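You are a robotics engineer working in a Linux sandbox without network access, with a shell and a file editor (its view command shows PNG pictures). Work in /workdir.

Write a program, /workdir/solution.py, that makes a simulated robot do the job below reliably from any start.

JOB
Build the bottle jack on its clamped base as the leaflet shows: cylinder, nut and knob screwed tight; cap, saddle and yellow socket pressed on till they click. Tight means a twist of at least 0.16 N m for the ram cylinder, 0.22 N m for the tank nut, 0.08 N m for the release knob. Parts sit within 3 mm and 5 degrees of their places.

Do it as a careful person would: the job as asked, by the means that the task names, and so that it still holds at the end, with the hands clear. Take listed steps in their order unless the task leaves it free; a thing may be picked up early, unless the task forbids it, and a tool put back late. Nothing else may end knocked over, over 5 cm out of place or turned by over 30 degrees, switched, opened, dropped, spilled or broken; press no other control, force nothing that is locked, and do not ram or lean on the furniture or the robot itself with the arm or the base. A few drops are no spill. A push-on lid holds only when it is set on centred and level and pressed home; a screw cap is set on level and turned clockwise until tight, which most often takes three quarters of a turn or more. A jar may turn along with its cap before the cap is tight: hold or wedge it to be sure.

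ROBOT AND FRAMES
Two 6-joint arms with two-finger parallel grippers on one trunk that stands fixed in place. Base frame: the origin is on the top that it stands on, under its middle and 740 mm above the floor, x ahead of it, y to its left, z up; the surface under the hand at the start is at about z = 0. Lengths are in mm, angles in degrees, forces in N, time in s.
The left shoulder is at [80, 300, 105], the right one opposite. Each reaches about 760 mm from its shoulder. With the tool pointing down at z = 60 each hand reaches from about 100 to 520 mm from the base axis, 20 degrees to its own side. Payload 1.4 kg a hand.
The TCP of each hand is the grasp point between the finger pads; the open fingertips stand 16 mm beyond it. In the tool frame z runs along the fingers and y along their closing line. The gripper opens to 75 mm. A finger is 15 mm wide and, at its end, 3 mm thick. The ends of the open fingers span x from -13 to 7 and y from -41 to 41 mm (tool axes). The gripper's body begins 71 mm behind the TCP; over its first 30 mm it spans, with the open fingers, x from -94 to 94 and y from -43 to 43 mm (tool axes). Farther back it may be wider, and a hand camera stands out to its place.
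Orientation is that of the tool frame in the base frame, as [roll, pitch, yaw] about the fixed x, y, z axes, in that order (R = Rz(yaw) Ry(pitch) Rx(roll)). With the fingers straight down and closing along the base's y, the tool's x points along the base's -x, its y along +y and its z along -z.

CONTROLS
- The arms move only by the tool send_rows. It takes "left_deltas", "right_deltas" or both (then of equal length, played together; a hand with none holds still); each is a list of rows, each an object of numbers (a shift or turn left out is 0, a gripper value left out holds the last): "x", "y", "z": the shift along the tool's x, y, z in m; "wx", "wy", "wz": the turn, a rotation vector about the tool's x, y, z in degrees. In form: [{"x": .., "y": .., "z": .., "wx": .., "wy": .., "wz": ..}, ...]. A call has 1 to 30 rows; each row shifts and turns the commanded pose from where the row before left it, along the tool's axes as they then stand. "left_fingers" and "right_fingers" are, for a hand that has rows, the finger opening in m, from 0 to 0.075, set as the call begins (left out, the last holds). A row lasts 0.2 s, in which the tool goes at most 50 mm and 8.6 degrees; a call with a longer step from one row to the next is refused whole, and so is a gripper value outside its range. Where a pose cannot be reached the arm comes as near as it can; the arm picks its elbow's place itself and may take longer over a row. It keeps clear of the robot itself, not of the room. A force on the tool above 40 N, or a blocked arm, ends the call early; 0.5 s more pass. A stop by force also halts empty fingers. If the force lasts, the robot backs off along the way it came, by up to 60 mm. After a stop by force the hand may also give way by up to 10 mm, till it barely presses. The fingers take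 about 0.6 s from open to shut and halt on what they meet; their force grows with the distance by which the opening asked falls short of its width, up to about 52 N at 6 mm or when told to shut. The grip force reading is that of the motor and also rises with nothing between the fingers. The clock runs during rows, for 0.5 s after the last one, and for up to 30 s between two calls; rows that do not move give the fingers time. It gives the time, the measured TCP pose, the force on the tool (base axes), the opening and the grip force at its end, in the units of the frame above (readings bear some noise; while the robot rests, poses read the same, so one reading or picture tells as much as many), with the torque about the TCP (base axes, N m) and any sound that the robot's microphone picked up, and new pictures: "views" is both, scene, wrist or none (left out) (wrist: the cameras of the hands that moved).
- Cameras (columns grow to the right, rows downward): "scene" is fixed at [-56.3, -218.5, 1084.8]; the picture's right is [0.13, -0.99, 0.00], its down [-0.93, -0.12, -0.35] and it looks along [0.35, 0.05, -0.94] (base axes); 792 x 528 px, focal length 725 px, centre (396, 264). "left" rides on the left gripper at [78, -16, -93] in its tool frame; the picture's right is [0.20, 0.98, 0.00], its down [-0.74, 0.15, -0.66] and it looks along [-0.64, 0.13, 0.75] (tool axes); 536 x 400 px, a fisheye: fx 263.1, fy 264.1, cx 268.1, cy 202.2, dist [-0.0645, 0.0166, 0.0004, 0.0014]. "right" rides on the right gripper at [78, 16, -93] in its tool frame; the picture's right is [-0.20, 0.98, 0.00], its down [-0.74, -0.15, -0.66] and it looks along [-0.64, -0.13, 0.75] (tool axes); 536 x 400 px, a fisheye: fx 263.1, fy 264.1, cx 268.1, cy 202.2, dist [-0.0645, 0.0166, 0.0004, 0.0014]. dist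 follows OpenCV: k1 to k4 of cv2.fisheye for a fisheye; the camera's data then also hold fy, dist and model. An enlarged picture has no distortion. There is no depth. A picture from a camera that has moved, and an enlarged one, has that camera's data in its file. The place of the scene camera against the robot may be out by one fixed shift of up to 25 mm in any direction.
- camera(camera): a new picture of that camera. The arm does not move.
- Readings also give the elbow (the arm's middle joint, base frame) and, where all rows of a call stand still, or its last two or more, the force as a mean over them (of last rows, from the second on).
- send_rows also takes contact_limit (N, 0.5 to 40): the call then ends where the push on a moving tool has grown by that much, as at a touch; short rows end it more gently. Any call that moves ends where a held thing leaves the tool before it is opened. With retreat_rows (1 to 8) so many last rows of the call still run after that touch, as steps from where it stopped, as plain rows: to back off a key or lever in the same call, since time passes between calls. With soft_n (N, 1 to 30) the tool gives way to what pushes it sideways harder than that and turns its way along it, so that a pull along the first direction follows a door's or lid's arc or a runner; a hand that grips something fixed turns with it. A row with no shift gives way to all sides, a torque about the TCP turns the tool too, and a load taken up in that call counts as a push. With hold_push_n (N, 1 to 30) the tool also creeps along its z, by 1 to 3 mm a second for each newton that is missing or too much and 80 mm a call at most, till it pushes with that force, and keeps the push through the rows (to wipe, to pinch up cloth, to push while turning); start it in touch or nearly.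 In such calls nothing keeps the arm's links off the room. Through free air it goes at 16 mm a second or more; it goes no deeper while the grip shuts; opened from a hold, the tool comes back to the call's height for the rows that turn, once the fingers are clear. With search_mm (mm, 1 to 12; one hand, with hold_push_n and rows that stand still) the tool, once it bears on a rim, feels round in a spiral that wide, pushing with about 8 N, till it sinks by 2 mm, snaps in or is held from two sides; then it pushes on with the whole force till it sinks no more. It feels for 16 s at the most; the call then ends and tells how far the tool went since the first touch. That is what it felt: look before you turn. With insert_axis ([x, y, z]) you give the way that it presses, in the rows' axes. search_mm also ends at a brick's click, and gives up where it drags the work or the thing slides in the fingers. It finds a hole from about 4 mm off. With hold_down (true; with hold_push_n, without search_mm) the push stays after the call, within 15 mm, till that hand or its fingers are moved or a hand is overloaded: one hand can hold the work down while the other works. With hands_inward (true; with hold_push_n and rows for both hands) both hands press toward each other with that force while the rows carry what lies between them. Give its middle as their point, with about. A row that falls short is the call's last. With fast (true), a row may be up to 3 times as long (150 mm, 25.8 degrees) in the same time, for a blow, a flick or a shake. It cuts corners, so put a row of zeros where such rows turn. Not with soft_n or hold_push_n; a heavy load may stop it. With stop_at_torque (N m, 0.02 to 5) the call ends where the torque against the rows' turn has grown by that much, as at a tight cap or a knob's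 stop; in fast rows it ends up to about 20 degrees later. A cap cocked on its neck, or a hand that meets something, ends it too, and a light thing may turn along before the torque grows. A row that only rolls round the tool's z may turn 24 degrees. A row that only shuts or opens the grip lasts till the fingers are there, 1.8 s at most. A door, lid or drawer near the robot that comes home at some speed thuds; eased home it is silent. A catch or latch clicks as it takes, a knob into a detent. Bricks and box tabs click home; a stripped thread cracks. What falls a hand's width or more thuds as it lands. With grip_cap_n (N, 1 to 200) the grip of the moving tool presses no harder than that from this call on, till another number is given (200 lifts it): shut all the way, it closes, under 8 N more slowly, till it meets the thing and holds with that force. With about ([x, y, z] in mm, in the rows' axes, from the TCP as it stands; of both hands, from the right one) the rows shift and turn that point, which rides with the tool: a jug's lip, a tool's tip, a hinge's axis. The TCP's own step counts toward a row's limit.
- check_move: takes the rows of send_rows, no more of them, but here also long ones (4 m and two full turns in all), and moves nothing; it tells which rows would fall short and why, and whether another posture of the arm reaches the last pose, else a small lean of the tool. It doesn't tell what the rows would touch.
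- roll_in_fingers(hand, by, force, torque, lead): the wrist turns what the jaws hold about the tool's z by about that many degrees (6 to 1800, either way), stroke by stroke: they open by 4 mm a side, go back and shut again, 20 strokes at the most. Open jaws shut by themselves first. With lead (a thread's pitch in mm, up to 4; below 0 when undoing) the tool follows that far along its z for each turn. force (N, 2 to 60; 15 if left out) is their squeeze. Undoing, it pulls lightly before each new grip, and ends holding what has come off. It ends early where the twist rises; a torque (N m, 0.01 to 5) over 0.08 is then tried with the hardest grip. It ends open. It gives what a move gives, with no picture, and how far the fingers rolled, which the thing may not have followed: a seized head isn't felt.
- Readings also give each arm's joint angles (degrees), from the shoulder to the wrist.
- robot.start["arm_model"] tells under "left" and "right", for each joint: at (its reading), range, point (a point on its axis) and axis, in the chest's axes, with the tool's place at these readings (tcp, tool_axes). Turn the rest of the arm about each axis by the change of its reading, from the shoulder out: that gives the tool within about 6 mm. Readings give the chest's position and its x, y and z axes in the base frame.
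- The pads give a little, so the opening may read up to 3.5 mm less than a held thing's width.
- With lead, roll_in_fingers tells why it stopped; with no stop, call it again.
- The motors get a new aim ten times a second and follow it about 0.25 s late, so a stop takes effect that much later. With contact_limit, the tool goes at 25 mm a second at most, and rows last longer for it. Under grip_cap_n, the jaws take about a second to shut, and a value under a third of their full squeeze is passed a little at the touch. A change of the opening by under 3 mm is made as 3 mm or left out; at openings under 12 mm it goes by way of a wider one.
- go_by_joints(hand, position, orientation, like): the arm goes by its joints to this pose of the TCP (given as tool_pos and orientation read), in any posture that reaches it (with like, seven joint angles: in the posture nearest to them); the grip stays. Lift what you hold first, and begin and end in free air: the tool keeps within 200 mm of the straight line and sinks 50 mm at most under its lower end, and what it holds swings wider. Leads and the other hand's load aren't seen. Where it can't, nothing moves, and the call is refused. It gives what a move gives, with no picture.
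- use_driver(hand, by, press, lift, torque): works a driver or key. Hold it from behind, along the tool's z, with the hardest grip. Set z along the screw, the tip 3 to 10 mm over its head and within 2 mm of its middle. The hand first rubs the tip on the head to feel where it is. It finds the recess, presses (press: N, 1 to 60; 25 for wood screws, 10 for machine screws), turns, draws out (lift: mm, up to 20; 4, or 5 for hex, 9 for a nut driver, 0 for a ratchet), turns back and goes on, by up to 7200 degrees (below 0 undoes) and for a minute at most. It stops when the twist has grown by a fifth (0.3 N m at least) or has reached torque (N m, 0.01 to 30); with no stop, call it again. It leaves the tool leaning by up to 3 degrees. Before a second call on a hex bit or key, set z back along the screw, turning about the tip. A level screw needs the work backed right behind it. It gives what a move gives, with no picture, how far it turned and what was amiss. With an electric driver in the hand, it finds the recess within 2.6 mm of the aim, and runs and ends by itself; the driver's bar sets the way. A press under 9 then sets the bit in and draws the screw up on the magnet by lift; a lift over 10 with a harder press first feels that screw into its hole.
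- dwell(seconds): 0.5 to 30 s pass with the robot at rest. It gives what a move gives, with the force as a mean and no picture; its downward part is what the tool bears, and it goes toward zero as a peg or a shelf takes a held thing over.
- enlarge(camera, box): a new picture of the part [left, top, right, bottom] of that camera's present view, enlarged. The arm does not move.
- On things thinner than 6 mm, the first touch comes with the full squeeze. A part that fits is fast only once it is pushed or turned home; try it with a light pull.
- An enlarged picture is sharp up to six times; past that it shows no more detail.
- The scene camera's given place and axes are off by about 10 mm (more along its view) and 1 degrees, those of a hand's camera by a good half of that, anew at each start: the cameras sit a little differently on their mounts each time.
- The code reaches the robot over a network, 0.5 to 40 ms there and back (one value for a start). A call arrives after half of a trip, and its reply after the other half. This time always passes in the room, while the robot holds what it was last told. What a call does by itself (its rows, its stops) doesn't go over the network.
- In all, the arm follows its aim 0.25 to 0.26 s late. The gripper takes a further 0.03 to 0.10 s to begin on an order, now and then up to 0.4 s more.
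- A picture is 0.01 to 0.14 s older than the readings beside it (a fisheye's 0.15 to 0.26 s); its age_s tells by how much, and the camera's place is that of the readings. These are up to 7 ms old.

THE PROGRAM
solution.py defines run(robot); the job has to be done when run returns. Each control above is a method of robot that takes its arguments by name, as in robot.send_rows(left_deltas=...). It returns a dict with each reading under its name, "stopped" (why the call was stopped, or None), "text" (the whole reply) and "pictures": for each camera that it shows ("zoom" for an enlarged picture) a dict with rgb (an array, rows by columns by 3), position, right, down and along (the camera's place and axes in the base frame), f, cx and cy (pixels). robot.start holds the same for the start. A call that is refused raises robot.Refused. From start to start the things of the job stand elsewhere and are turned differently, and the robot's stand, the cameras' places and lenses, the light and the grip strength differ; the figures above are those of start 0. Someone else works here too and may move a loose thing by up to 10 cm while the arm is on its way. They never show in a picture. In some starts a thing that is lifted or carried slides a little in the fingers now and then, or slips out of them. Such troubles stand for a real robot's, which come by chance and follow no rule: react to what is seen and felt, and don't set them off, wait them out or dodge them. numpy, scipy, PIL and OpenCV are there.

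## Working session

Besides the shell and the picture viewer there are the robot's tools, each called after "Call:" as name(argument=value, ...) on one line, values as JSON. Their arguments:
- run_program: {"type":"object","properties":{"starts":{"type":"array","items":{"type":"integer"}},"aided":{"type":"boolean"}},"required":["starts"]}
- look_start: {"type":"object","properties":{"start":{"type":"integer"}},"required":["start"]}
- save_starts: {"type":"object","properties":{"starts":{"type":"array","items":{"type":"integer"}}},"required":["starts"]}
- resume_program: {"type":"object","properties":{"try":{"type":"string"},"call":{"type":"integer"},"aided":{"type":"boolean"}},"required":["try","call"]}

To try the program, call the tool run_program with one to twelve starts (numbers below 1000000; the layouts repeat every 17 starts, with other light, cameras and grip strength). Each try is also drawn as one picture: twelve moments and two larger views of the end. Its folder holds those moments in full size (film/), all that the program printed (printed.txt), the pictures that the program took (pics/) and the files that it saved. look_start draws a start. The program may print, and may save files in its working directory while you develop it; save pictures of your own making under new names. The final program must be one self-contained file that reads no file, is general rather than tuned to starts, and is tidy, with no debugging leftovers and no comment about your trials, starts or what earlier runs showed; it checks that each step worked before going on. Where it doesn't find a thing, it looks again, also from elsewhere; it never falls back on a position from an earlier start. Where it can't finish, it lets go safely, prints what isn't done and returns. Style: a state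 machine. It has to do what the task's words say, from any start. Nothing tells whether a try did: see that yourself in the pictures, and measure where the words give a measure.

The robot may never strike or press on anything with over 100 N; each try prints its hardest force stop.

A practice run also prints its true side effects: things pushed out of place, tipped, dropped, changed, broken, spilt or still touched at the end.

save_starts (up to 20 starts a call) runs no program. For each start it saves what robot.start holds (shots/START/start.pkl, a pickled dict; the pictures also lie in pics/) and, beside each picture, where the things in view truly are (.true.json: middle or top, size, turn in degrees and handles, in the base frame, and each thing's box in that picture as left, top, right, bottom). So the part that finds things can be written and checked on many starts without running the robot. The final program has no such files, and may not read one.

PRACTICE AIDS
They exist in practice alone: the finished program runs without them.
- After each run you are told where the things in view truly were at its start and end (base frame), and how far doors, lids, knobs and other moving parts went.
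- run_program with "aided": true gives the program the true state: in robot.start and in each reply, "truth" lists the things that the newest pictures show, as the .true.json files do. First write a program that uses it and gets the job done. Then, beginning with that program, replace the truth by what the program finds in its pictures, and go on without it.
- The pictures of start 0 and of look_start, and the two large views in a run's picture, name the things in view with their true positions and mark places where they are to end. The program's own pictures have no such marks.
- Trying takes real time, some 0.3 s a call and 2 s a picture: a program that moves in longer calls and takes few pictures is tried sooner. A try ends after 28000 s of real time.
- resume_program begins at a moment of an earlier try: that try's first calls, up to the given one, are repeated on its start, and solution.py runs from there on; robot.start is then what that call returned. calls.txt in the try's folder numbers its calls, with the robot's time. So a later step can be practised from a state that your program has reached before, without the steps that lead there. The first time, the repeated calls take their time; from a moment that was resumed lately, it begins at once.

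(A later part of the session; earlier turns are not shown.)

```bash
cd /workdir; cat src/h_cell.py
```

```text
# ---------------------------------------------------------------------------
# The work cell: robot, cameras and what is known of the things
# ---------------------------------------------------------------------------

WALL = Shape(Hull(box(-1500, 1500, 385, 600, 0, 1500).corners, [(0, 1), (2, 6)]))
LEAFLET_ROOM = Shape(prism([(90, 0), (600, 0), (600, 270), (235, 270)], -1500, 1500, frame=pose(R=Z_TO_X)))
PIXELS_PER_MM = 6.0
FREE_VIEW = unit((0, -0.36, 1))
FOOT_PLATES = Shape(*(box(x - 38, x + 38, y - 102, y + 102, 0, 3) for x, y, _ in ARM_FOOT.values()))
JACK_FRAME = np.array([(-75, -45, 0), (-75, -25, 25), (-45, 55, 0), (118, 55, 0), (148, -25, 25), (148, -45, 0),
                       (118, -65, 0), (-45, -65, 0), (92, 28, 90)])
KINDRED = ({"black", "steel", "white", "pale"}, {"tan", "pale"})


def resting(across, yaw=3.0):
    """How far a thing that rests on the table may be off."""
    return spreads(across, across, 0.3, 0.2, 0.2, yaw)


class Cell:
    def __init__(self, robot):
        self.robot, self.reply = robot, robot.start
        self.lenses = robot.start["pictures"]
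        mounts = {hand: inv(reading_pose(self.reply, hand)) @ camera_pose(self.lenses[hand]) for hand in HANDS}
        self.rig = Rig(dict(mounts, scene=camera_pose(self.lenses["scene"])))
        self.arms = {hand: Arm(self, hand) for hand in HANDS}
        self.things, self.built, self.clicked = {}, [], False
        self.absent, self.scene_share = set(), 0.0
        self.chance = np.random.default_rng(0)

    def call(self, control, **arguments):
        try:
            self.reply = getattr(self.robot, control)(**arguments)
        except self.robot.Refused as why:
            raise Setback(f"the robot refused a move ({why})") from None
        for arm in self.arms.values():
            arm.note_reply()
        for sound in re.findall(r"snap|click|pop", " ".join(re.findall(r"heard:.*", self.reply["text"]))):
            self.clicked = sound != "pop"
        trace(self, control, arguments)  # dev
        return self.reply

    def missing(self):
        """The things that are still to be looked for."""
        accounted = {*self.things, *self.absent, *(arm.held for arm in self.arms.values())}
        return [name for name in COLOURS if name not in accounted]

    def unknown_height(self):
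        """The height up to which things may stand that have not been found."""
        return max([0] + [SHAPES[name].high[2] for name in self.missing() if name not in self.obstacles()])

    def obstacles(self):
        """Shape, pose and extra berth of all that the arms must keep off."""
        known = {name: (SHAPES[name], T, 8 if name == "leaflet" else 0) for name, T in self.things.items()}
        if "jack" in self.things:
            known["wall"] = WALL, self.things["jack"], 0
            known.setdefault("leaflet", (LEAFLET_ROOM, self.things["jack"], 0))
        return known

    # -- pictures ------------------------------------------------------------

    def stance(self, camera):
        return self.arms[camera].stance() if camera in HANDS else None

    def pixels(self, camera, X):
        """Where points of the camera's frame lie in its plain picture."""
        lens = self.lenses[camera]
        xy = X[:, :2] / np.maximum(X[:, 2:], 1.0)
        if lens.get("model") == "fisheye":
            r = np.linalg.norm(xy, axis=1, keepdims=True) + 1e-9
            angle = np.arctan(r)
            xy = xy / r * angle * np.polyval(np.r_[lens["dist"][::-1], 1], angle ** 2)
        return xy * (lens["f"], lens.get("fy", lens["f"])) + (lens["cx"], lens["cy"])

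    def shoot(self, camera, points=None):
        """An enlarged picture that takes in these points of the base frame, or the camera's free view."""
        size = np.array(self.lenses[camera]["rgb"].shape[1::-1])
        sharpest = math.inf
        if points is not None:
            X = apply(inv(self.rig.camera(self.stance(camera))), points)
            uv, sharpest = np.clip(self.pixels(camera, X), 0, size), PIXELS_PER_MM * max(X[:, 2].mean(), 50)
            middle, half = (uv.min(0) + uv.max(0)) / 2, np.maximum(np.ptp(uv, axis=0) / 2, size[1] / 13)
            frame = np.r_[np.maximum(middle - half, 0), np.minimum(middle + half, size)]
        else:
            frame = np.tile(size, 2) * ((0.2, 0.08, 0.8, 0.62) if camera in HANDS else (0, 0, 1, 1))
        picture = Picture(self.robot.enlarge(camera=camera, box=[int(v) for v in frame])["pictures"]["zoom"], sharpest)
        picture.camera, picture.stance = camera, None
        picture.robot = np.vstack([MAST] + [link_spheres(hand, arm.q)[0, :12] if hand == camera else arm.body()
                                            for hand, arm in self.arms.items()])
        if camera in HANDS:
            arm = self.arms[camera]
            q = joints_for(camera, picture.told @ inv(self.rig.mounts[camera]))
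            picture.stance = Stance(camera, q, arm.play, arm.load)
        return picture

    def cover(self, picture, ignore=()):
        """A test for which points of a picture's frame lie behind the robot or known things."""
        to_camera = inv(self.rig.camera(picture.stance))
        covers = [(SHAPES[name], inv(to_camera @ T), -0.3) for name, T in self.things.items() if name not in ignore]
        spheres = picture.robot[:0] if "robot" in ignore else picture.robot
        if "robot" not in ignore:
            covers.append((FOOT_PLATES, inv(to_camera), 0))
        if picture.camera in HANDS and "robot" not in ignore:
            arm, mount = self.arms[picture.camera], self.rig.mount(picture.camera)
            covers.append((hand_shape(round(arm.value("gripper_width"))), mount, 0.5))
            if arm.held is not None and arm.held not in ignore:
                covers.append((SHAPES[arm.held], inv(arm.grip) @ mount, 0.6))
        centres, radii = apply(to_camera, spheres[:, :3]), spheres[:, 3]
        in_view = picture.contains(picture.project(centres), -2 * picture.f * (radii / np.maximum(centres[:, 2], 1))[:, None])
        centres, radii = centres[in_view], radii[in_view]

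        def hidden(X):
            along = np.clip(unit(X) @ centres.T, 0, None)
            hit = (((centres ** 2).sum(1) - along ** 2 < radii ** 2) & (along < np.linalg.norm(X, axis=1)[:, None])).any(1)
            for shape, back, margin in covers:
                Y, eye = apply(back, X), back[:3, 3]
                near = np.linalg.norm(np.cross(unit(Y - eye), shape.middle - eye), axis=1) < shape.radius + 2
                if near.any():
                    hit[near] |= shape.hides(Y[near], eye, margin)
            return hit

        return hidden

    def viewpoints(self, arm, target, distances, slants):
        """Tool poses, clear of everything, from which the hand's camera sees a point beside its fingers."""
        looks = np.array([rot(EZ * turn) @ rot(EY * (180 - slant)) @ rot(EZ * roll) @ swing(FREE_VIEW, EZ)
                          for slant in slants for turn in range(0, 360, 30) for roll in range(0, 360, 30)])
        T = np.tile(np.eye(4), (len(distances), len(looks), 1, 1))
        T[..., :3, :3] = looks
        T[..., :3, 3] = target - np.array(distances)[:, None, None] * (looks @ FREE_VIEW)
        T = T.reshape(-1, 4, 4) @ inv(self.rig.mount(arm.hand))
        T = T[arm.margin(T) > 4]
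        return T[arm.clearance(T, arm.spheres()) > 30] if len(T) else T

    def go_to_first(self, arm, poses):
        """Take a hand to the first of these poses that it has a clear way to."""
        if len(poses):
            arm.other().park()
        for T in poses[:5]:
            path = arm.route(T)
            if path is not None:
                arm.follow(path)
                return True
        return False

    def look_at(self, target, distances, slants, name=None, shun=()):
        """Bring a hand's camera to where it has a point in plain view, away from shunned places; gives the hand."""
        options = []
        for arm in self.arms.values():
            poses = self.viewpoints(arm, target, distances, slants)
            if not len(poses):
                continue
            eyes = (poses @ self.rig.mount(arm.hand))[:, :3, 3]
            costs = (np.abs(arm.joints(poses) - arm.q).max(1) / 200 + np.linalg.norm(eyes - target, axis=1) / 150
                     + abs(norm(target - ARM_FOOT[arm.hand]) - 350) / 150 - unit(eyes - target)[:, 2])
            spots = target + np.vstack([np.eye(3), -np.eye(3)[:2]]) * (0.6 * SHAPES[name].radius if name else 5)
            X, E = np.repeat(spots, len(eyes), 0), np.tile(eyes, (len(spots), 1))
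            for other, T in self.things.items():
                if other != name:
                    costs += SHAPES[other].hides(apply(inv(T), X), apply(inv(T), E), 0).reshape(len(spots), -1).sum(0)
            for place in shun:
                costs += 3 * ramp(unit(eyes - target) @ unit(place - target), 0.6, 1)
            options.append((costs.min(), arm, poses[np.argsort(costs)]))
        for _, arm, poses in sorted(options, key=lambda option: option[0]):
            if self.go_to_first(arm, poses):
                return arm.hand
        return "scene"

    def eye(self, camera):
        return self.rig.camera(self.stance(camera))[:3, 3]

    def fit(self, picture, name, T, cov):
        """An unrefined fit of a thing that should be at T."""
        eye = self.rig.camera(picture.stance)
        guess, doubt = self.rig.expect_thing(picture.stance, T)
        return self.fit_in_view(picture, name, guess, 2 * doubt + both(eye).T @ cov @ both(eye))

    def fit_in_view(self, picture, name, guess, cov):
        colour = COLOURS[name]
        unlike = [other for other, its in dict(COLOURS, robot="black").items()
                  if its != colour and "any" not in (its, colour) and not any({its, colour} <= kin for kin in KINDRED)]
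        return Fit(picture, SHAPES[name], guess, cov, self.cover(picture, [name]), colour, self.cover(picture, [name] + unlike))

    def place(self, fit):
        """A fitted pose in the base frame."""
        return self.rig.camera(fit.picture.stance) @ fit.T

    def sight(self, camera, name, T, cov):
        """A thing's pose as one camera sees it, given where it should be; None if it is not there."""
        shape = SHAPES[name]
        spare = 3 + 2.5 * np.sqrt(cov.diagonal()[:3])
        picture = self.shoot(camera, apply(T, shape.corners) + unit((shape.corners - shape.middle) @ T[:3, :3].T) * spare)
        fit = self.fit(picture, name, T, cov)
        turns = (0, -12, 12, -24, 24) if name == "nut" and cov[5, 5] > 100 else (0,)
        fit.search([fit.guess @ spin(turn) for turn in turns], 2 + len(turns))
        log("sight", camera, name, fit.score, fit.fill, fit.share, twist_between(T, self.place(fit)))  # dev
        keep(picture, name, fit)  # dev
        return self.place(fit) if fit.good() else None

    def sight_held(self, arm, slide, pivot):
        """Measure how a hand holds its part, which may have slid (mm) and pivoted (degrees) between the pads."""
        shape, mount = SHAPES[arm.held], self.rig.mount(arm.hand)
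        corners = shape.corners + unit(shape.corners - shape.middle) * (2 + 1.5 * slide)
        picture = self.shoot(arm.hand, apply(arm.tool() @ arm.grip, corners))
        lever = both(mount).T @ twist_columns(np.eye(3), 4 * EZ, arm.grip[:3, 3])
        creep, down = 0.1 + slide * (0.1 if shape.glossy else 0.5), np.r_[arm.tool()[2, :3] * (1, 0, 1), 0, 0, 0]
        cov = lever @ (spreads(creep, 0.4, creep, 0.5, pivot, 0.5) + slide ** 2 * np.outer(down, down)) @ lever.T
        variants = [inv(mount) @ pose(4 * EZ, rot(EY * a)) @ pose(-4 * EZ) @ arm.grip
                    for a in sorted(range(-3 * int(pivot / 1.2), 3 * int(pivot / 1.2) + 1, 3), key=abs)]
        fit = self.fit_in_view(picture, arm.held, variants[0], cov).search(variants)
        log("held", arm.held, fit.score, fit.fill, fit.share, twist_between(arm.tool() @ arm.grip, arm.tool() @ mount @ fit.T))  # dev
        keep(picture, arm.held + "_held", fit)  # dev
        if fit.good():
            arm.grip = mount @ fit.T
        return fit.good()

    # -- calibration ---------------------------------------------------------

    def sight_fingers(self, arm):
        """Measure where the hand's camera sits against its fingers."""
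        opening = arm.value("gripper_width")
        picture = self.shoot(arm.hand, apply(arm.tool(), [(0, side * (opening / 2 + 22), z)
                                                           for side in (1, -1) for z in (28, -25)]))
        guess, cov = self.rig.prior(self.rig.expect_fingers, picture.stance)
        nearer = unit(guess[:3, 3]) * min(6.0, math.sqrt(cov[2, 2]))
        fit = Fit(picture, hand_shape(opening), guess, cov).search([shifted(guess, nearer * k) for k in (0, -1, 1)], 5)
        log("fingers", arm.hand, opening, fit.score, twist_between(guess, fit.T))  # dev
        if fit.score > 0.55:
            self.rig.learn(self.rig.expect_fingers, picture.stance, fit)
        return fit.score > 0.55

    def sight_jack(self, camera):
        """Measure a camera's pose against the jack's base, and learn from it."""
        picture = self.shoot(camera, apply(self.rig.jack(), JACK_FRAME))
        guess, cov = self.rig.prior(self.rig.expect_jack, picture.stance)
        cov = cov + spreads(1, 1, 1, 0.2, 0.2, 0.2)
        sight = unit(guess[:3, 3])
        depth, roll = math.sqrt(sight @ cov[:3, :3] @ sight), math.sqrt(sight @ cov[3:, 3:] @ sight)
        variants = [twisted(guess, np.r_[sight * a, sight * b]) for a in ((0, -12, 12) if depth > 6 else (0,))
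                    for b in ((0, -3.5, 3.5, -7, 7) if roll > 2 else (0,))]
        fit = Fit(picture, SHAPES["jack"], guess, cov, self.cover(picture, ["jack"])).search(variants)
        good = fit.score > 0.5 and fit.share > 0.25
        log("jack", camera, fit.score, fit.share, twist_between(guess, fit.T))  # dev
        keep(picture, "jack", fit)  # dev
        self.scene_share += good * fit.share * (camera == "scene")
        return self.learn_from(fit) if good else None

    def learn_from(self, fit):
        """Add a fit of the jack to the calibration; what is known of the things moves along with the jack."""
        before = self.rig.jack()
        self.rig.learn(self.rig.expect_jack, fit.picture.stance, fit)
        self.things = {name: self.rig.jack() @ inv(before) @ T for name, T in dict(self.things, jack=before).items()}
        return self.place(fit)

    def calibrate(self, arm):
        """Look at the fingers, then at the jack from the postures that tell most about the arm's errors."""
        def news(T):
            _, J, scatter = self.rig.expect_jack(Stance(arm.hand, arm.joints(T)))
            return np.linalg.slogdet(J @ self.rig.cov @ J.T + 3 * scatter)[1] - np.linalg.slogdet(scatter)[1]

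        openings, sightings = [25, 75], 0
        for _ in range(12):
            poses = self.viewpoints(arm, apply(self.rig.jack(), (36, 0, 20)), (280, 350, 430, 520), (15, 32, 48, 60))
            poses = sorted(self.chance.permutation(poses)[:12], key=news, reverse=True)
            if not self.go_to_first(arm, poses):
                continue
            if openings and arm.jaws(openings[0]) and self.sight_fingers(arm):
                openings.pop(0)
            sightings += self.sight_jack(arm.hand) is not None
            if self.scene_share < 0.8:
                self.sight_jack("scene")
            if sightings >= 5 and not openings:
                break
        return sightings >= 2
```

```bash
cd /workdir; cat src/h_find.py
```

```text
# ---------------------------------------------------------------------------
# Finding things: by colour and silhouette first, then by their edges
# ---------------------------------------------------------------------------

def in_reach(points):
    points = np.atleast_2d(points)
    return (cdist(points[:, :2], [foot[:2] for foot in ARM_FOOT.values()]).min(1) < 760) & (points[:, 0] > -120)


def around(middle, radius):
    return middle + radius * unit(list(itertools.product((-1, 0, 1), repeat=3)))


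def on_level(eye, toward, height):
    """Where the sight line from an eye toward a point comes down to a height."""
    return eye + (toward - eye) * (height - eye[2]) / min(toward[2] - eye[2], -1e-6)


def levelled(name, T, eye):
    """The nearest pose, along the sight line, in which a thing can rest on the table or on its holder."""
    ways = [laid(name, tilt, 0) for tilt in (0, *TILTS.get(name, ()))] + ([pose(HOLDERS[name][1])] if name in HOLDERS else [])
    U = min(ways, key=lambda U: angle_between(T[2, :3], U[2, :3]) + abs(T[2, 3] - U[2, 3]) / 100)
    return pose(on_level(eye, T[:3, 3], U[2, 3]), swing(T[:3, :3] @ U[2, :3], EZ) @ T[:3, :3])


def is_level(name, T):
    off = twist_between(T, levelled(name, T, T[:3, 3] + FAR * EZ))
    return abs(off[2]) < 4 and norm(off[3:]) < 3


def differ(name, A, B):
    """Whether two poses of a thing can be told apart."""
    middle = SHAPES[name].middle
    turn = norm(twist_between(A, B)[3:]) if name == "socket" else angle_between(A[:3, 2], B[:3, 2])
    return norm(apply(A, middle) - apply(B, middle)) > 5 or 15 < turn < (165 if name in EITHER_WAY else 360)


TABLE_GRID = np.array([(x, y, 10.0) for x in range(-100, 830, 40) for y in range(-1040, 1041, 40)])
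TABLE_GRID = TABLE_GRID[in_reach(TABLE_GRID)]


class Finder:
    def __init__(self, cell):
        self.cell = cell
        self.empty_holders = collections.Counter()
        self.hints, self.last_seen = {}, {}

    def uncovered(self, picture):
        """The pixels that show neither the robot nor a known thing."""
        uv = np.stack(np.meshgrid(*[np.arange(2, n, 4) for n in picture.size]), -1)
        covered = self.cell.cover(picture)(FAR * picture.ray(uv).reshape(-1, 3)).reshape(uv.shape[:2])
        return cv2.resize(cv2.dilate(covered.astype(np.uint8), np.ones((3, 3))), tuple(picture.size)) == 0

    def seeds(self, picture, name, free):
        """The middles of patches on the table that have a thing's colour and about its size."""
        shape, eye = SHAPES[name], self.cell.rig.camera(picture.stance)
        mask, middles = (picture.colours[COLOURS[name]] > 0.5) & free, []
        for u, v, w, h, area in cv2.connectedComponentsWithStats(mask.astype(np.uint8))[2][1:]:
            if area < 16 or picture.colours["green"][max(v - 4, 0):v + h + 4, max(u - 4, 0):u + w + 4].mean() < 0.1:
                continue
            middle = on_level(eye[:3, 3], apply(eye, picture.ray((u + w / 2, v + h / 2))), shape.middle[2])
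            extent = picture.f * shape.radius / max(apply(inv(eye), middle)[2], 30)
            if in_reach(middle)[0] and 0.4 < math.hypot(w, h) / extent < 5 and area > 0.07 * extent ** 2:
                middles.append(middle)
        return middles[:12]

    def silhouettes(self, picture, name, middle, doubt):
        """The poses of a thing near a point, each with how well its silhouette fits; the best first."""
        cell, shape = self.cell, SHAPES[name]
        eye = cell.rig.camera(picture.stance)
        poses = [shifted(T, on_level(eye[:3, 3], middle, apply(T, shape.middle)[2]) * (1, 1, 0)) for T in rest_poses(name)]
        fit = cell.fit(picture, name, poses[0], resting(doubt, 0.2))
        return [(score, levelled(name, eye @ T, eye[:3, 3])) for score, T in fit.colour_starts([inv(eye) @ T for T in poses])]

    def examine(self, camera, name, middle, doubt):
        """An enlarged picture, and fits of the ways in which a thing may rest near a point; the best first."""
        cell, shape, fits = self.cell, SHAPES[name], []
        picture = cell.shoot(camera, around(middle, 1.1 * shape.radius + 2 * doubt))
        starts, tried, eye = self.silhouettes(picture, name, middle, doubt), [], cell.rig.camera(picture.stance)
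        starts = [T for score, T in starts if score > max(starts[0][0] - 0.2, 0.25)]
        if starts[4:]:
            by_edges = cell.fit(picture, name, starts[0], resting(2, 0.2)).edge_starts([inv(eye) @ T for T in starts], 2)
            starts[1:1] = [eye @ T for T in by_edges]
        for T in starts:
            if len(tried) < 5 and all(norm(twist_between(T, U)[3:]) > 20 for U in tried):
                tried.append(T)
                fits.append(cell.fit(picture, name, T, resting(2 + shape.radius / 15, 8)).search(count=1))
        fits.sort(key=lambda fit: -fit.merit() - 0.06 * (cell.place(fit)[2, 2] > 0.9))
        for fit in fits[:1]:  # dev
            log("examine", camera, name, cell.place(fit)[:3, 3], [(round(f.score, 2), round(f.fill, 2), round(f.share, 2), round(angle_between(cell.place(f)[:3, 2], EZ))) for f in fits])  # dev
            keep(picture, name + "_x", fit)  # dev
        return picture, fits

    @staticmethod
    def convincing(name, fit):
        needed = {"jack": 1.0, "ram": 0.95, "plunger": 0.95, "cylinder": 1.0}.get(name, 1.15)
        return fit.good() and fit.share > (0.8 if name in PARTS else 0.5) and fit.score + fit.fill > needed

    def scan(self, picture, names):
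        """Put on record those of these things that a picture shows."""
        cell, free = self.cell, self.uncovered(picture)
        for name in names:
            if name == "leaflet":
                self.find_leaflet(picture, free)
            elif not self.find_on_holder(picture, name) and (name not in HOLDERS or self.empty_holders[name] > 1):
                self.find_on_table(picture, name, free)
            if name in cell.things:
                log("found", name, cell.things[name][:3, 3], heading(cell.things[name][:3, 0]))  # dev
                free = self.uncovered(picture)

    def find_leaflet(self, picture, free):
        """Try the leaflet's rim at every place between jack and wall; no table may show within it."""
        cell, shape, jack, options = self.cell, SHAPES["leaflet"], self.cell.rig.jack(), []
        view, rim = inv(cell.rig.camera(picture.stance)) @ jack, shape.rows[::7]
        places = np.array([(x, y, 0) for x in range(-520, 521, 8) for y in range(140, 340, 8)])
        shrink = int(np.clip(6 * picture.f / norm(apply(view, (0, 240, 130))), 2, 8))
        maps, table = picture.direction_maps(shrink), picture.colours["green"] * free
        for turn in range(-15, 16, 3):
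            X, inner = (apply(view, apply(spin(turn), points) + places[:, None])
                        for points in (rim[:, :3], 0.9 * rim[:, :3] + 0.1 * rim[:, :3].mean(0)))
            seen = picture.contains(picture.project(X), 9)
            uv, within = (np.clip(picture.project(Y), 0, picture.size - 10).astype(int) for Y in (X, inner))
            seen &= free[uv[..., 1], uv[..., 0]]
            support = maps[picture.map_cells(uv, picture.edge_normals(X, rim[:, 3:6] @ (view @ spin(turn))[:3, :3].T), shrink)]
            scores = (seen * (support - 0.04 - 0.5 * table[within[..., 1], within[..., 0]])).mean(1)
            options.append((scores.max(), jack @ pose(places[scores.argmax()]) @ spin(turn)))
        fits = [cell.fit(picture, "leaflet", T, resting(8, 2)).refine((8, 6, 4, 2.5, 1.5, 1))
                for _, T in sorted(options, key=lambda option: -option[0])[:4]]
        best = max(fits, key=lambda fit: fit.score * fit.share)
        log("leaflet", best.score, best.share, max(o[0] for o in options), cell.place(best)[:3, 3])  # dev
        keep(picture, "leaflet", best)  # dev
        if best.score > 0.55 and best.share > 0.5:
            T = cell.place(best)
            cell.things["leaflet"] = pose(on_level(cell.eye(picture.camera), T[:3, 3], 0)) @ spin(heading(T[:3, 0]))

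    def find_on_holder(self, picture, name):
        cell, (holder, place) = self.cell, HOLDERS.get(name, (None, None))
        if holder not in cell.things:
            return False
        T = cell.things[holder] @ pose(place)
        fit = cell.fit(picture, name, T, resting(3))
        fit.samples(fit.guess)
        if fit.share < 0.5:
            return False
        seen = cell.sight(picture.camera, name, T, resting(3))
        if seen is None:
            self.empty_holders[name] += 1
        else:
            cell.things[name] = pose(on_level(cell.eye(picture.camera), seen[:3, 3], T[2, 3]), T[:3, :3])
        return seen is not None

    def find_on_table(self, picture, name, free):
        cell, shape = self.cell, SHAPES[name]
        options = [self.silhouettes(picture, name, seed, shape.radius / 3)[0] for seed in self.seeds(picture, name, free)]
        least = 0.4 if COLOURS[name] == "steel" else 0.5
        for score, T in sorted(options, key=lambda option: -option[0])[:2]:
            if score < least:
                break
            _, fits = self.examine(picture.camera, name, apply(T, shape.middle), 2 + shape.radius / 10)
            if not fits or not in_reach(cell.place(fits[0])[:3, 3])[0]:
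                continue
            T, worth = levelled(name, cell.place(fits[0]), cell.eye(picture.camera)), fits[0].score + fits[0].fill
            if not self.convincing(name, fits[0]):
                if worth > self.hints.get(name, [0.78])[0] and name in PARTS:
                    self.hints[name] = worth, T
            else:
                cell.things[name] = T
                if name == "jack":
                    cell.rig.x[:3] = cell.rig.mean[:3] = T[0, 3], T[1, 3], heading(T[:3, 0])
                    cell.learn_from(fits[0])
                return True
        return False

    def sought(self):
        """What to look for; nothing else can be placed before the jack."""
        return self.cell.missing() if "jack" in self.cell.things else ["jack"]

    def search(self, centre, span, looks):
        """Look around a point, with the scene camera and then from place to place, till what is sought is found."""
        cell, eyes, self.hints = self.cell, [], {}
        wanted = 1 / (1 + (np.linalg.norm(TABLE_GRID - centre, axis=1) / span) ** 4)
        for k in range(looks):
            for shape, T, _ in cell.obstacles().values():
                if shape in (SHAPES["leaflet"], WALL):
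                    wanted *= ~shape.hides(apply(inv(T), TABLE_GRID), apply(inv(T), 100 * EZ), 25)
            target = TABLE_GRID[((cdist(TABLE_GRID, TABLE_GRID) < 170) @ wanted * (wanted > 0)).argmax()]
            if k == 0:
                picture = cell.shoot("scene", around(centre, 1.8 * span) * (1, 1, 0.25))
            else:
                camera = cell.look_at(target, (380, 470, 560), (12, 30, 45), shun=eyes[-3:])
                picture = cell.shoot(camera, None if camera in HANDS else around(target, 220))
                eyes.append(cell.eye(camera))
            keep_wide(cell, picture)  # dev
            self.recheck(picture)
            names = self.sought()
            self.empty_holders.update(names * (k > 3))
            self.scan(picture, names)
            X = apply(inv(cell.rig.camera(picture.stance)), TABLE_GRID)
            seen = picture.contains(picture.project(X), 25) & ~cell.cover(picture)(X)
            wanted *= 1 - 0.9 * seen * ramp(picture.f / np.maximum(X[:, 2], 1), 0.3, 0.6)
            wanted *= 1 - 0.5 * (k > 0) * (np.linalg.norm(TABLE_GRID - target, axis=1) < 120)
            for name in [name for name in self.hints if name not in cell.things and k > 1]:
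                cell.things[name] = self.hints.pop(name)[1]
                self.locate(name)
            if all(name in cell.things for name in names):
                return True
        return False

    def strike(self, name):
        """Take a thing off the record, so that it is sought anew."""
        if name in self.cell.things:
            self.last_seen[name] = self.cell.things.pop(name)

    def recheck(self, picture):
        """Strike the loose things that a picture shows to be gone."""
        cell = self.cell
        for name in [name for name in cell.things if name not in ("jack", "leaflet", *HOLDERS, *cell.built)]:
            fit = cell.fit(picture, name, cell.things[name], resting(5))
            fit.samples(fit.guess)
            if fit.share > 0.9 and fit.extent > 6 and fit.in_sight() > 0.9 and fit.colour_starts([fit.guess])[0][0] < 0.2:
                log("gone", name)  # dev
                for gone in [name] + [part for part in HOLDERS if HOLDERS[part][0] == name and part not in cell.built]:
                    self.strike(gone)

    def judge(self, name, T, pictures):
        """How well a pose explains several pictures, and that pose refined on them."""
        cell, merits = self.cell, []
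        level = is_level(name, T)
        for picture in pictures * (1 if level else 2):
            fit = cell.fit(picture, name, T, resting(2.5, 5) if level else spreads(2, 2, 2, 4, 4, 4)).search(count=1)
            merits.append(fit.merit() if fit.share > 0.15 else 0.5)
            if fit.good():
                T = levelled(name, cell.place(fit), cell.rig.camera(picture.stance)[:3, 3]) if level else cell.place(fit)
        handicap = 0.0 if level and T[2, 2] > 0.99 else 0.05 if level else 0.1
        return np.mean(merits[-len(pictures):]) - handicap, T

    def leaning_poses(self, name, pictures, middles):
        """Poses of any tilt that fit a thing's silhouettes, at the point where its sight lines meet."""
        cell, shape = self.cell, SHAPES[name]
        eyes = [cell.rig.camera(picture.stance) for picture in pictures]
        across = [np.eye(3) - np.outer(*[unit(middle - eye[:3, 3])] * 2) * 0.999 for eye, middle in zip(eyes, middles)]
        middle = np.linalg.solve(sum(across), sum(A @ m for A, m in zip(across, middles)))
        turns = [rot(EZ * turn) @ rot(EY * tilt) @ rot(EZ * roll) for tilt in range(0, 91 if name in EITHER_WAY else 181, 18)
                 for turn in np.linspace(0, 360, 1 + int(19 * math.sin(math.radians(tilt))), endpoint=False)
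                 for roll in {"socket": range(0, 360, 30), "nut": (0, 20, 40)}.get(name, (0,))]
        poses = [pose(middle - R @ shape.heart, R) for R in turns]
        scores = np.zeros(len(poses))
        for picture, eye in zip(pictures, eyes):
            fit = cell.fit(picture, name, poses[0], resting(1))
            scores += [fit.colour_starts([inv(eye) @ T])[0][0] for T in poses]
        return [poses[k] for k in np.argsort(-scores)[:10]]

    def locate(self, name):
        """Settle a thing's pose on close views from different sides; False if it is not there."""
        cell, shape = self.cell, SHAPES[name]
        ranked, pictures, middles, eyes = [(0, cell.things[name])], [], [], []
        for k in range(4):
            middle = apply(ranked[0][1], shape.middle)
            camera = cell.look_at(middle, np.array([170, 230, 300, 400]) + shape.radius, (32, 45, 57), name, eyes)
            if camera == "scene" and any(picture.camera == camera for picture in pictures):
                break
            picture, fits = self.examine(camera, name, middle, 13)
            pictures.append(picture)
            eyes.append(cell.eye(camera))
            middles.append(apply(cell.place(fits[0]), shape.heart) if fits else middle)
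            poses = [T for _, T in ranked[:5]] + [cell.place(fit) for fit in fits]
            ranked = sorted((self.judge(name, T, pictures) for T in poses), key=lambda r: -r[0])
            if k > 0 and fits and ranked[0][0] < (0.75 if name in HOLDERS else 1.0):
                ranked += [self.judge(name, T, pictures) for T in self.leaning_poses(name, pictures[-2:], middles[-2:])]
                ranked.sort(key=lambda r: -r[0])
            ranked = [r for i, r in enumerate(ranked) if all(differ(name, r[1], T) for _, T in ranked[:i])]
            log("locate", name, camera, [(round(float(m), 2), T[:3, 3].round().tolist(), round(angle_between(T[:3, 2], EZ))) for m, T in ranked[:4]])  # dev
            keep(picture, name + "_loc", cell.fit(picture, name, ranked[0][1], resting(1)))  # dev
            lead = ranked[0][0] - (ranked[1][0] if ranked[1:] else 0)
            if k > 0 and (ranked[0][0] < 0.35 or ranked[0][0] > 0.6 and lead > 0.045):
                break
        self.strike(name)
        if ranked[0][0] > 0.55:
            cell.things[name] = ranked[0][1]
        return name in cell.things
```

```bash
cd /workdir; cat src/i_plan.py src/e_models.py
```

```text
# ---------------------------------------------------------------------------
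# The parts, in the leaflet's order, and how to get each to its seat
# ---------------------------------------------------------------------------

@dataclasses.dataclass(frozen=True)
class Part:
    seat: tuple          # its foot in the jack's frame, when home
    width: float         # across the grip
    band: tuple          # the heights between which it can be gripped
    heights: tuple       # where to grip it
    squeeze: float       # N
    mass: float          # kg
    clear: float         # it is free of the jack this far over the seat,
    fine: float          # the close fit begins here,
    stop: float = 0.0    # and here it meets its thread or its catch
    onto: str = "jack"   # the thing that centres it
    clicks: bool = False
    pitch: float = 0.0
    torque: float = 0.0  # N m that count as tight
    lean: float = 20.0   # the favoured lean of the tool
    yaws: int = 24       # like grips around its axis


PARTS = {
    "knob": Part((50, -40, 22), 23.7, (22.5, 32), (27,), 35, 0.04, 12, 12, 7.5, pitch=1.25, torque=0.08, lean=10),
    "cap": Part((50, 34, 24), 18, (1, 13.4), (8, 10.5), 35, 0.01, 8, 8, 1.5, clicks=True, lean=10),
    "seal": Part((0, 0, 18), 58, (0, 3.4), (1.8,), 14, 0.01, 9, 9, lean=0),
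    "cylinder": Part((0, 0, 18), 32, (10, 101), (70, 85), 55, 0.25, 9, 8.6, 4.5, pitch=1.5, torque=0.16),
    "ram": Part((0, 0, 18), 24, (2, 132.5), (125, 75), 50, 0.42, 112, 112, onto="cylinder", lean=30),
    "tank": Part((0, 0, 22), 56, (5, 99), (65, 80), 35, 0.25, 139, 4.6, lean=30),
    "nut": Part((0, 0, 122), 44, (10.5, 22.5), (17.5, 19), 45, 0.15, 39, 20.5, 4.5, "ram", pitch=1.5, torque=0.22, yaws=6),
    "saddle": Part((0, 0, 152), 30, (0.5, 15), (8,), 50, 0.07, 8, 8, 1.5, "ram", clicks=True),
    "plunger": Part((92, -2, 24), 12, (39, 58), (50,), 35, 0.05, 36, 36),
    "socket": Part((92, 5, 74), 19, (22.3, 22.3), (22.3,), 50, 0.05, 10, 10, 6.5, clicks=True, lean=10, yaws=1),
}
FINGERS_DOWN = np.diag([-1.0, 1.0, -1.0])
HOVER = 14.0
IMPOSSIBLE = -1000.0
Grasps = collections.namedtuple("Grasps", "poses worth widths ways")


def jaw_opening(name, width, gap=5.0):
    return min(75.0, width + 2 * gap + 6 * (name == "nut"))


def grip_lines(name):
    """For each side from which a part can be gripped: its frame, the width there, what the pads touch, and a handicap."""
    part = PARTS[name]
    if name != "socket":
        return [(np.eye(4), part.width, np.outer(np.linspace(*part.band, 80), EZ), 0)]
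    tube, mouth = np.linspace((0, -31, 22.3), (0, 31, 22.3), 80), np.linspace((-9, 0, 22.3), (9, 0, 22.3), 80)
    return ([(pose((0, y, 0)) @ spin(yaw), part.width, tube, 0) for y in (2, 10) for yaw in (90, -90)]
            + [(spin(yaw) @ pose(-4 * EX), 64, mouth, 1) for yaw in (0, 180)])


@functools.lru_cache(maxsize=None)
def grasps(name):
    """Tool poses in the part's frame, the worth and width of each, and its three ways out (shifts in the tool's axes)."""
    part, shape, found = PARTS[name], SHAPES[name], []
    depths = (9.5, 13.5) if name == "seal" else (0,) if name in ("cylinder", "tank") else (0, 4, 8, 10.5)
    for frame, width, contact, handicap in grip_lines(name):
        length = norm(contact[-1] - contact[0])
        hand, shut = hand_spheres(width + 6), np.vstack([hand_spheres(0), hand_spheres(width / 2)])
        for lean, height, depth in itertools.product(range(-170, 181, 10), part.heights, depths):
            G = frame @ pose(height * EZ, rot(EY * -lean) @ FINGERS_DOWN) @ pose(-depth * EZ)
            x, _, z = apply(inv(G), contact).T
            pad = length * np.mean((z < 16) & (z > -14) & (x < 6) & (x > 0.886 * z - 20))
            if (shape.distance(apply(G, hand[:, :3]), 45) - hand[:, 3] < 2 + 2 * (hand[:, 2] < -60)).any():
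                continue
            ways = []
            for way in WAYS_OUT:
                reaches = np.arange(10, 125, 5)
                gaps = (shape.distance(apply(G, shut[:, :3] + reaches[:, None, None] * way), 55) - shut[:, 3]).min(1)
                hits = (shape.distance(apply(G, hand[:, :3] + reaches[:, None, None] * way), 45) - hand[:, 3]).min() < 0
                ways.append(way * reaches[np.argmax(gaps > 12)] if gaps.max() > 12 and not hits else np.full(3, np.nan))
            worth = 3 * min(pad / min(length, 18), 1) - 3 - abs(lean - part.lean) / 40 - depth / 30 - 2 * (depth > 12)
            found.append((G, worth - handicap, width, ways))
    return Grasps(*(np.array(column) for column in zip(*found)))


def raised(T, height):
    T = np.array(T)
    T[..., 2, 3] += height
    return T


def backed_off(T, way):
    T = np.array(T)
    T[..., :3, 3] += (T[..., :3, :3] @ way[..., None])[..., 0]
    return T


class Site:
    """A pose of a part, and how well each grasp of each hand can take or leave it there."""

    def __init__(self, cell, name, T, lift, seat=False, taken=False):
        self.cell, self.name, self.T, self.lift, self.seat, self.taken = cell, name, T, lift, seat, taken
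        self.screwing = seat and PARTS[name].pitch > 0
        yaws = 24 if self.screwing else PARTS[name].yaws
        self.turns = np.array([spin(360 * k / yaws) for k in range(yaws)])
        G, _, _, ways = grasps(name)
        self.tools = tools = T @ self.turns @ G[:, None]
        self.merit, self.checked = np.full((2, *tools.shape[:2], 3), IMPOSSIBLE), False
        for merit, arm in zip(self.merit, cell.arms.values()):
            g, k = np.nonzero(tools[..., 2, 2] < -0.15)
            reach = arm.margin(tools[g, k]) > 2
            g, k = g[reach], k[reach]
            margin = np.min([arm.margin(raised(tools[g, k], height)) for height in (0, lift)], 0)
            overhang = np.linalg.norm(tools[g, k, :2, 3] - apply(T, SHAPES[name].middle)[:2], axis=1)
            strain = np.abs(arm.joints(tools[g, k])[:, 4:]) @ (1 / 150, 1 / 300) + np.maximum(overhang * PARTS[name].mass - 5, 0)
            for w in range(3):
                least = np.minimum(margin, arm.margin(backed_off(tools[g, k], ways[g, w])) + 1)
                merit[g, k, w] = np.where(least > 2, np.minimum(least - 8, 0) / 5 - strain - 0.4 * w, IMPOSSIBLE)
        self.sum_up()

    def room(self, arm, tools, pending):
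        """The clearance of the pending grasps, with the jaws open and shut."""
        gaps, widths = np.full(pending.shape, -1.0), grasps(self.name).widths
        for width in set(widths):
            these, shut = pending & (widths == width)[:, None], hand_spheres(width)
            if these.any():
                spheres = np.vstack([hand_spheres(jaw_opening(self.name, width, 4)), shut[shut[:, 2] > -5]])
                gaps[these] = arm.clearance(tools[these], spheres, [self.name], False)
        return gaps

    def check_room(self):
        """Take into account what stands around."""
        lowest = 2 + 6 * self.seat if self.name == "seal" else -3 * (self.seat and PARTS[self.name].clicks)
        for merit, arm in zip(self.merit, self.cell.arms.values()):
            room = self.room(arm, raised(self.tools, lowest), merit.max(2) > IMPOSSIBLE)
            room = np.minimum(room, self.room(arm, raised(self.tools, self.lift), room > 0))
            pending = room > 0
            for w in range(3):
                gaps = np.where(pending & (merit[..., w] > IMPOSSIBLE), room, -1)
                for share in (0.45, 1):
                    tools = backed_off(self.tools, share * grasps(self.name).ways[:, None, w])
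                    gaps = np.minimum(gaps, self.room(arm, tools, gaps > 0))
                merit[..., w] = np.where(gaps > 0, merit[..., w] - 6 / (np.abs(gaps) + 1.5), IMPOSSIBLE)
                pending &= gaps < np.minimum(room, 6)
        self.checked = True
        self.sum_up()

    def sum_up(self):
        self.total = self.merit.max(3)
        if self.screwing:
            free = np.cumprod([np.roll(self.total > -4, k, axis=2) for k in range(1, 9)], 0)
            self.sweep = 15 * free.sum(0)
            self.total = np.where(self.sweep >= 60, self.total + (self.sweep - 120) / 40, IMPOSSIBLE)
            if self.taken:
                self.total[..., np.arange(24) % (24 // PARTS[self.name].yaws) > 0] = IMPOSSIBLE
        self.worth = self.total.max(2)

    def hold(self, hand, g):
        """The best way for a hand to use a grasp here."""
        G, _, widths, ways = grasps(self.name)
        k = self.total[hand, g].argmax()
        return Hold(self.cell.arms[HANDS[hand]], self.T, self.turns[k] @ G[g], widths[g],
                    ways[g, self.merit[hand, g, k].argmax()], self.lift, self.sweep[hand, g, k] if self.screwing else 0)


@dataclasses.dataclass
class Hold:
    arm: Arm
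    part: np.ndarray    # the part's pose
    grasp: np.ndarray   # the tool in the part's frame
    width: float
    way: np.ndarray     # the way out of it
    lift: float
    sweep: float        # degrees that the tool can turn clockwise from here

    def tool(self):
        return self.part @ self.grasp


def best_chain(sites):
    """The best chain of legs from the first site to the last, each leg a pair of holds; and its worth."""
    grasp_worth = grasps(sites[0].name).worth
    while True:
        worth = np.array([site.worth + grasp_worth / 2 for site in sites]).reshape(len(sites), -1)
        legs = np.array([(worth + row).max(1) for row in worth]) - 3
        chains, totals = [[0, k] for k in range(len(sites))], legs[0]
        for _ in range(2):
            longer = totals[:, None] + legs
            chains = [chains[via] + [k] if longer[via, k] > totals[k] else chains[k]
                      for k, via in enumerate(longer.argmax(0))]
            totals = np.maximum(totals, longer.max(0))
        chain = chains[-1]
        if totals[-1] < IMPOSSIBLE / 2:
            return [], IMPOSSIBLE
        unchecked = [sites[k] for k in chain if not sites[k].checked]
        if not unchecked:
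            choices = [divmod(int((worth[a] + worth[b]).argmax()), len(grasp_worth)) for a, b in zip(chain, chain[1:])]
            return [(sites[a].hold(*c), sites[b].hold(*c)) for a, b, c in zip(chain, chain[1:], choices)], totals[-1] + 3
        unchecked[0].check_room()


def free_places(cell, name, count):
    """Poses on the table, among the things but well clear of them, in which a part can be put down."""
    feet = np.array(list(ARM_FOOT.values()))
    planes = ConvexHull(np.vstack([feet] + [T[:3, 3] for T in cell.things.values()])[:, :2]).equations
    spots = TABLE_GRID[(TABLE_GRID[:, :2] @ planes[:, :2].T + planes[:, 2]).max(1) < 0]
    gaps = np.min([sphere_gaps(spots, 0, MAST), FOOT_PLATES.distance(spots, 200)]
                  + [shape.distance(apply(inv(T), spots), 200) for other, (shape, T, _) in cell.obstacles().items()
                     if other != name], 0)
    hands = (np.abs(cdist(spots, feet) - 365) < 155).sum(1)
    merit = np.minimum(gaps - SHAPES[name].radius - 55, 0) / 10 + (0, 4, 4.4) @ np.eye(3)[:, hands] + cell.chance.random(len(spots))
    tilts = [tilt for tilt in (0, *TILTS.get(name, ())) if tilt < 180 and (name, tilt) != ("knob", 0)]
    return [shifted(laid(name, tilts[k % len(tilts) * (k % 3 > 0)], cell.chance.uniform(0, 360)), spot * (1, 1, 0))
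            for k, spot in enumerate(spots[np.argsort(-merit)[:count]])]


def plan_legs(cell, name):
    """The legs that bring a part to its seat; by way of the table if no one grip serves at both ends."""
    part, T = PARTS[name], cell.things[name]
    seat = Site(cell, name, cell.rig.jack() @ pose(part.seat), part.clear + HOVER, seat=True)
    off = (inv(seat.T) @ T)[:3, 3]
    lift = 28 if name in ("ram", "plunger") else 15
    if norm(off[:2]) < 5 and off[2] < part.clear:
        lift = seat.lift - off[2]
        if part.pitch and off[2] < part.stop + 1:
            return best_chain([Site(cell, name, T, 0, seat=True, taken=True)] * 2)[0]
    flip = pose(2 * SHAPES[name].middle, rot(EY * 180))
    sources = [Site(cell, name, U, lift) for U in [T] + [T @ flip] * (name in EITHER_WAY and tilt_of(T) > 45)]
    spares = []
    for _ in range(4):
        legs, worth = max((best_chain([source, *spares, seat]) for source in sources), key=lambda plan: plan[1])
        log("PLAN", name, worth, [(a.arm.hand, round(angle_between(a.grasp[:3, 2], -EZ)), a.grasp[2, 3].round(), b.part[:3, 3].round().tolist(), b.sweep) for a, b in legs])  # dev
        if worth > (IMPOSSIBLE if spares else -7):
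            break
        spares += [Site(cell, name, U, 15) for U in free_places(cell, name, 15)]
    return legs


def plan_aside(cell, arm):
    """A hold in which the part that a hand has can be put on the table, whatever its grip."""
    name, grasp = arm.held, inv(arm.grip)
    places = np.array([T @ spin(turn) if name != "socket" else twisted(T, np.r_[np.zeros(5), turn])
                       for T in free_places(cell, name, 30) for turn in range(0, 360, 15)])
    margins = np.minimum(arm.margin(places @ grasp), arm.margin(raised(places @ grasp, 20)))
    places, margins = places[margins > 2], margins[margins > 2]
    if not len(places):
        raise Setback(f"there is no place for the {name}")
    gaps = arm.clearance(places @ grasp, hand_spheres(jaw_opening(name, arm.width)))
    best = (np.minimum(gaps, 0) + np.minimum(gaps, 10) / 10 + np.minimum(margins, 10) / 10 + 2 * places[:, 2, 2]).argmax()
    return Hold(arm, raised(places[best], max(-gaps[best], 0)), grasp, arm.width, np.zeros(3), 20, 0)


# ---------------------------------------------------------------------------
# The things of the job. A part's origin is the middle of its foot, z is its
# axis. The jack's origin is on the table under the ram, x toward the pump.
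# ---------------------------------------------------------------------------

Z_TO_X = np.array([[0, 0, 1.0], [1, 0, 0], [0, 1, 0]])
Z_TO_Y = rot(EX * -90)


def jack_shape():
    arc = 5.73 * np.array([(math.cos(a), math.sin(a)) for a in np.linspace(0, math.pi, 7)])
    solids = [
        prism(rounded(-41.6, 113.6, -57.6, 49.6, 13.5), 2.3, 16.6, smooth=True),
        Hull(prism(rounded(-40, 112, -56, 48, 12), 10, 18).corners),
        Round(18.2, 26.6, 24.25, bore=16.43),
        Round(18.2, 33.75, 9.8, bore=4.12, at=(50, -40)),
        Round(18.2, 23.9, 10, at=(50, 34)),
        Round(23.9, 30.65, 5.71, at=(50, 34)),
        Round(30.65, 32, 5.71, 4.34, at=(50, 34)),
        Round(18.2, 59.7, 10.94, bore=6.06, at=(92, -2)),
        prism(np.vstack([arc + (0, 78.35), (0, 23.8) - arc]), -2.8, 2.8, smooth=True, frame=pose((92, 28, 0), Z_TO_X)),
    ]
    for x, heel in ((-52, -67), (124, 139)):
        solids += [prism(hexagon(12.93, (x, -34), 30), 25.25, 30.4), box(x - 19.3, x + 19.3, -43.3, -24.6, 18.2, 25),
                   Hull(box(heel - 4, heel + 4, -43, -25, 0, 18).corners)]
    return Shape(*solids)


@functools.lru_cache(maxsize=32)
def hand_shape(opening):
    """The fingers and the gripper's body in the tool frame."""
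    solids = [Hull(box(-94, 5, -43, 43, -83, -60).corners), Hull(box(-73, -15, -29, 29, -200, -83).corners)]
    knee = [(6, 0.57, -11.75), (-30.4, 0.59, -11.75), (6, 7.7, -11.75), (-30.4, 7.7, -11.75)]
    tip = [(5.7, 0, 16), (-5.8, 0, 16), (5.7, 2.9, 16), (-5.8, 2.9, 16)]
    root = [(6.2, 0, -40), (-64, 0, -40), (6.2, 19.26, -40), (-64, 19.26, -40)]
    heel = [(x, y, z) for x in (6, -93) for y in (0, 24) for z in (-50, -65)]
    for side in (1, -1):
        for corners, lines in ((knee + tip, [(1, 5), (2, 6), (3, 7), (4, 5), (4, 6), (6, 7)]),
                               (knee + root, [(2, 6)]), (root + heel, [])):
            solids.append(Hull((np.array(corners) + (0, opening / 2, 0)) * (1, side, 1), lines))
    return Shape(*solids)


def mouth(r, z, at):
    """The rim of a hole in a top face."""
    return Round(z - 0.01, z, r, at=at)


SHAPES = {
    "jack": jack_shape(),
    "knob": Shape(Round(0.5, 11.5, 3.97), Round(11.5, 14.55, 7.05), Round(14.55, 22.25, 4.5),
                  Round(22.25, 32, 11.85), Round(32, 33, 11.85, 11.05), plain=3),
    "cap": Shape(Round(0, 7.8, 9, bore=6), Round(7.8, 13.46, 9), Round(13.46, 15, 9, 7.5)),
    "seal": Shape(Round(0.2, 3.25, 29, bore=24.9)),
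    "cylinder": Shape(Round(0, 7.6, 16, bore=12.47), Round(7.6, 102.2, 16, bore=12.47),
                      Round(102.2, 111.2, 16, bore=12.47), Round(111.2, 112, 16, 15.5, bore=12.47)),
    "ram": Shape(Round(0, 1.2, 10.9, 12), Round(1.2, 132.8, 12), Round(132.8, 134, 12, 10.9),
                 Round(134, 140.8, 6.95), Round(140.8, 142, 6.95, 5.75), glossy=True),
    "tank": Shape(Round(0.15, 99.85, 28, bore=24.92)),
    "nut": Shape(Round(0.3, 9.6, 28, bore=16.4), prism(hexagon(43.5), 9.6, 22.7, bore=12.87)),
    "saddle": Shape(Round(0, 7.85, 15, bore=7.3), Round(7.85, 15, 15)),
    "plunger": Shape(Round(0, 1.5, 4.5, 5.95), Round(1.5, 58.5, 5.95), Round(58.5, 60, 5.95, 4.5), glossy=True),
    "socket": Shape(Round(-32, 32, 9.55, bore=7.5, frame=pose((0, 0, 22.3), Z_TO_Y)), box(-9.1, -6.4, -14, 31.9, 0, 9.9),
                    box(6.4, 9.1, -14, 31.9, 0, 9.9), box(-9.1, 9.1, -14, 31.9, 9.9, 13.1)),
    "rack": Shape(box(-32, 32, -93, 93, 0, 26), mouth(7, 26, (0, -65)), mouth(13, 26, (0, -7)), mouth(16.8, 26, (0, 59))),
    "rest": Shape(box(-40, 40, -36, 36, 0, 4), box(-40, 40, -16, -8, 4, 12), box(-40, 40, 8, 16, 4, 12)),
    "stand": Shape(box(-45, 45, -32, 32, 0, 6), box(-45, -5, -32, 32, 6, 22), box(14, 38, -32, 32, 6, 12),
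                   mouth(4.4, 22, (-25, 0))),
    "leaflet": Shape(Hull([(-210, -94, 6), (210, -94, 6), (210, 56, 264), (-210, 56, 264), (-210, 100, 0), (210, 100, 0),
                           (-210, -94, 0), (210, -94, 0)], [(0, 1), (1, 2), (2, 3), (3, 0)])),
}
COLOURS = {"jack": "red", "leaflet": "any", "rack": "tan", "rest": "pale", "stand": "tan", "ram": "steel",
           "plunger": "steel", "seal": "white", "tank": "red", "socket": "yellow", "nut": "black",
           "cylinder": "steel", "saddle": "black", "cap": "black", "knob": "tan"}
TILTS = {"knob": (68, 180), "cap": (90, 180), "cylinder": (90,), "ram": (90,), "tank": (90,), "nut": (180,),
         "saddle": (90, 180), "plunger": (90,), "socket": (90, -90)}
EITHER_WAY = ("seal", "tank", "plunger")
HOLDERS = {"ram": ("rack", (0, -7, 6)), "plunger": ("rack", (0, -65, 6)), "seal": ("rest", (0, 0, 12))}


def laid(name, tilt, turn):
    """A thing's pose on the table, with its middle over the origin."""
    shape, R = SHAPES[name], rot(EZ * turn) @ rot(EY * tilt)
    low = (shape.rows[shape.rows[:, 6] == 0, :3] @ R[2]).min() if tilt else 0.0
    return pose(-R @ shape.middle * (1, 1, 0) - low * EZ, R)


@functools.lru_cache(maxsize=None)
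def rest_poses(name):
    """The ways in which a thing can stand or lie on the table; the upright ones first."""
    alike = {"jack": 360, "stand": 360, "socket": 360, "rack": 360, "rest": 180, "nut": 60}.get(name, 1)
    return [laid(name, tilt, turn) for tilt in (0, *TILTS.get(name, ()))
            for turn in range(0, 360 if tilt % 180 else alike, 12)]
```

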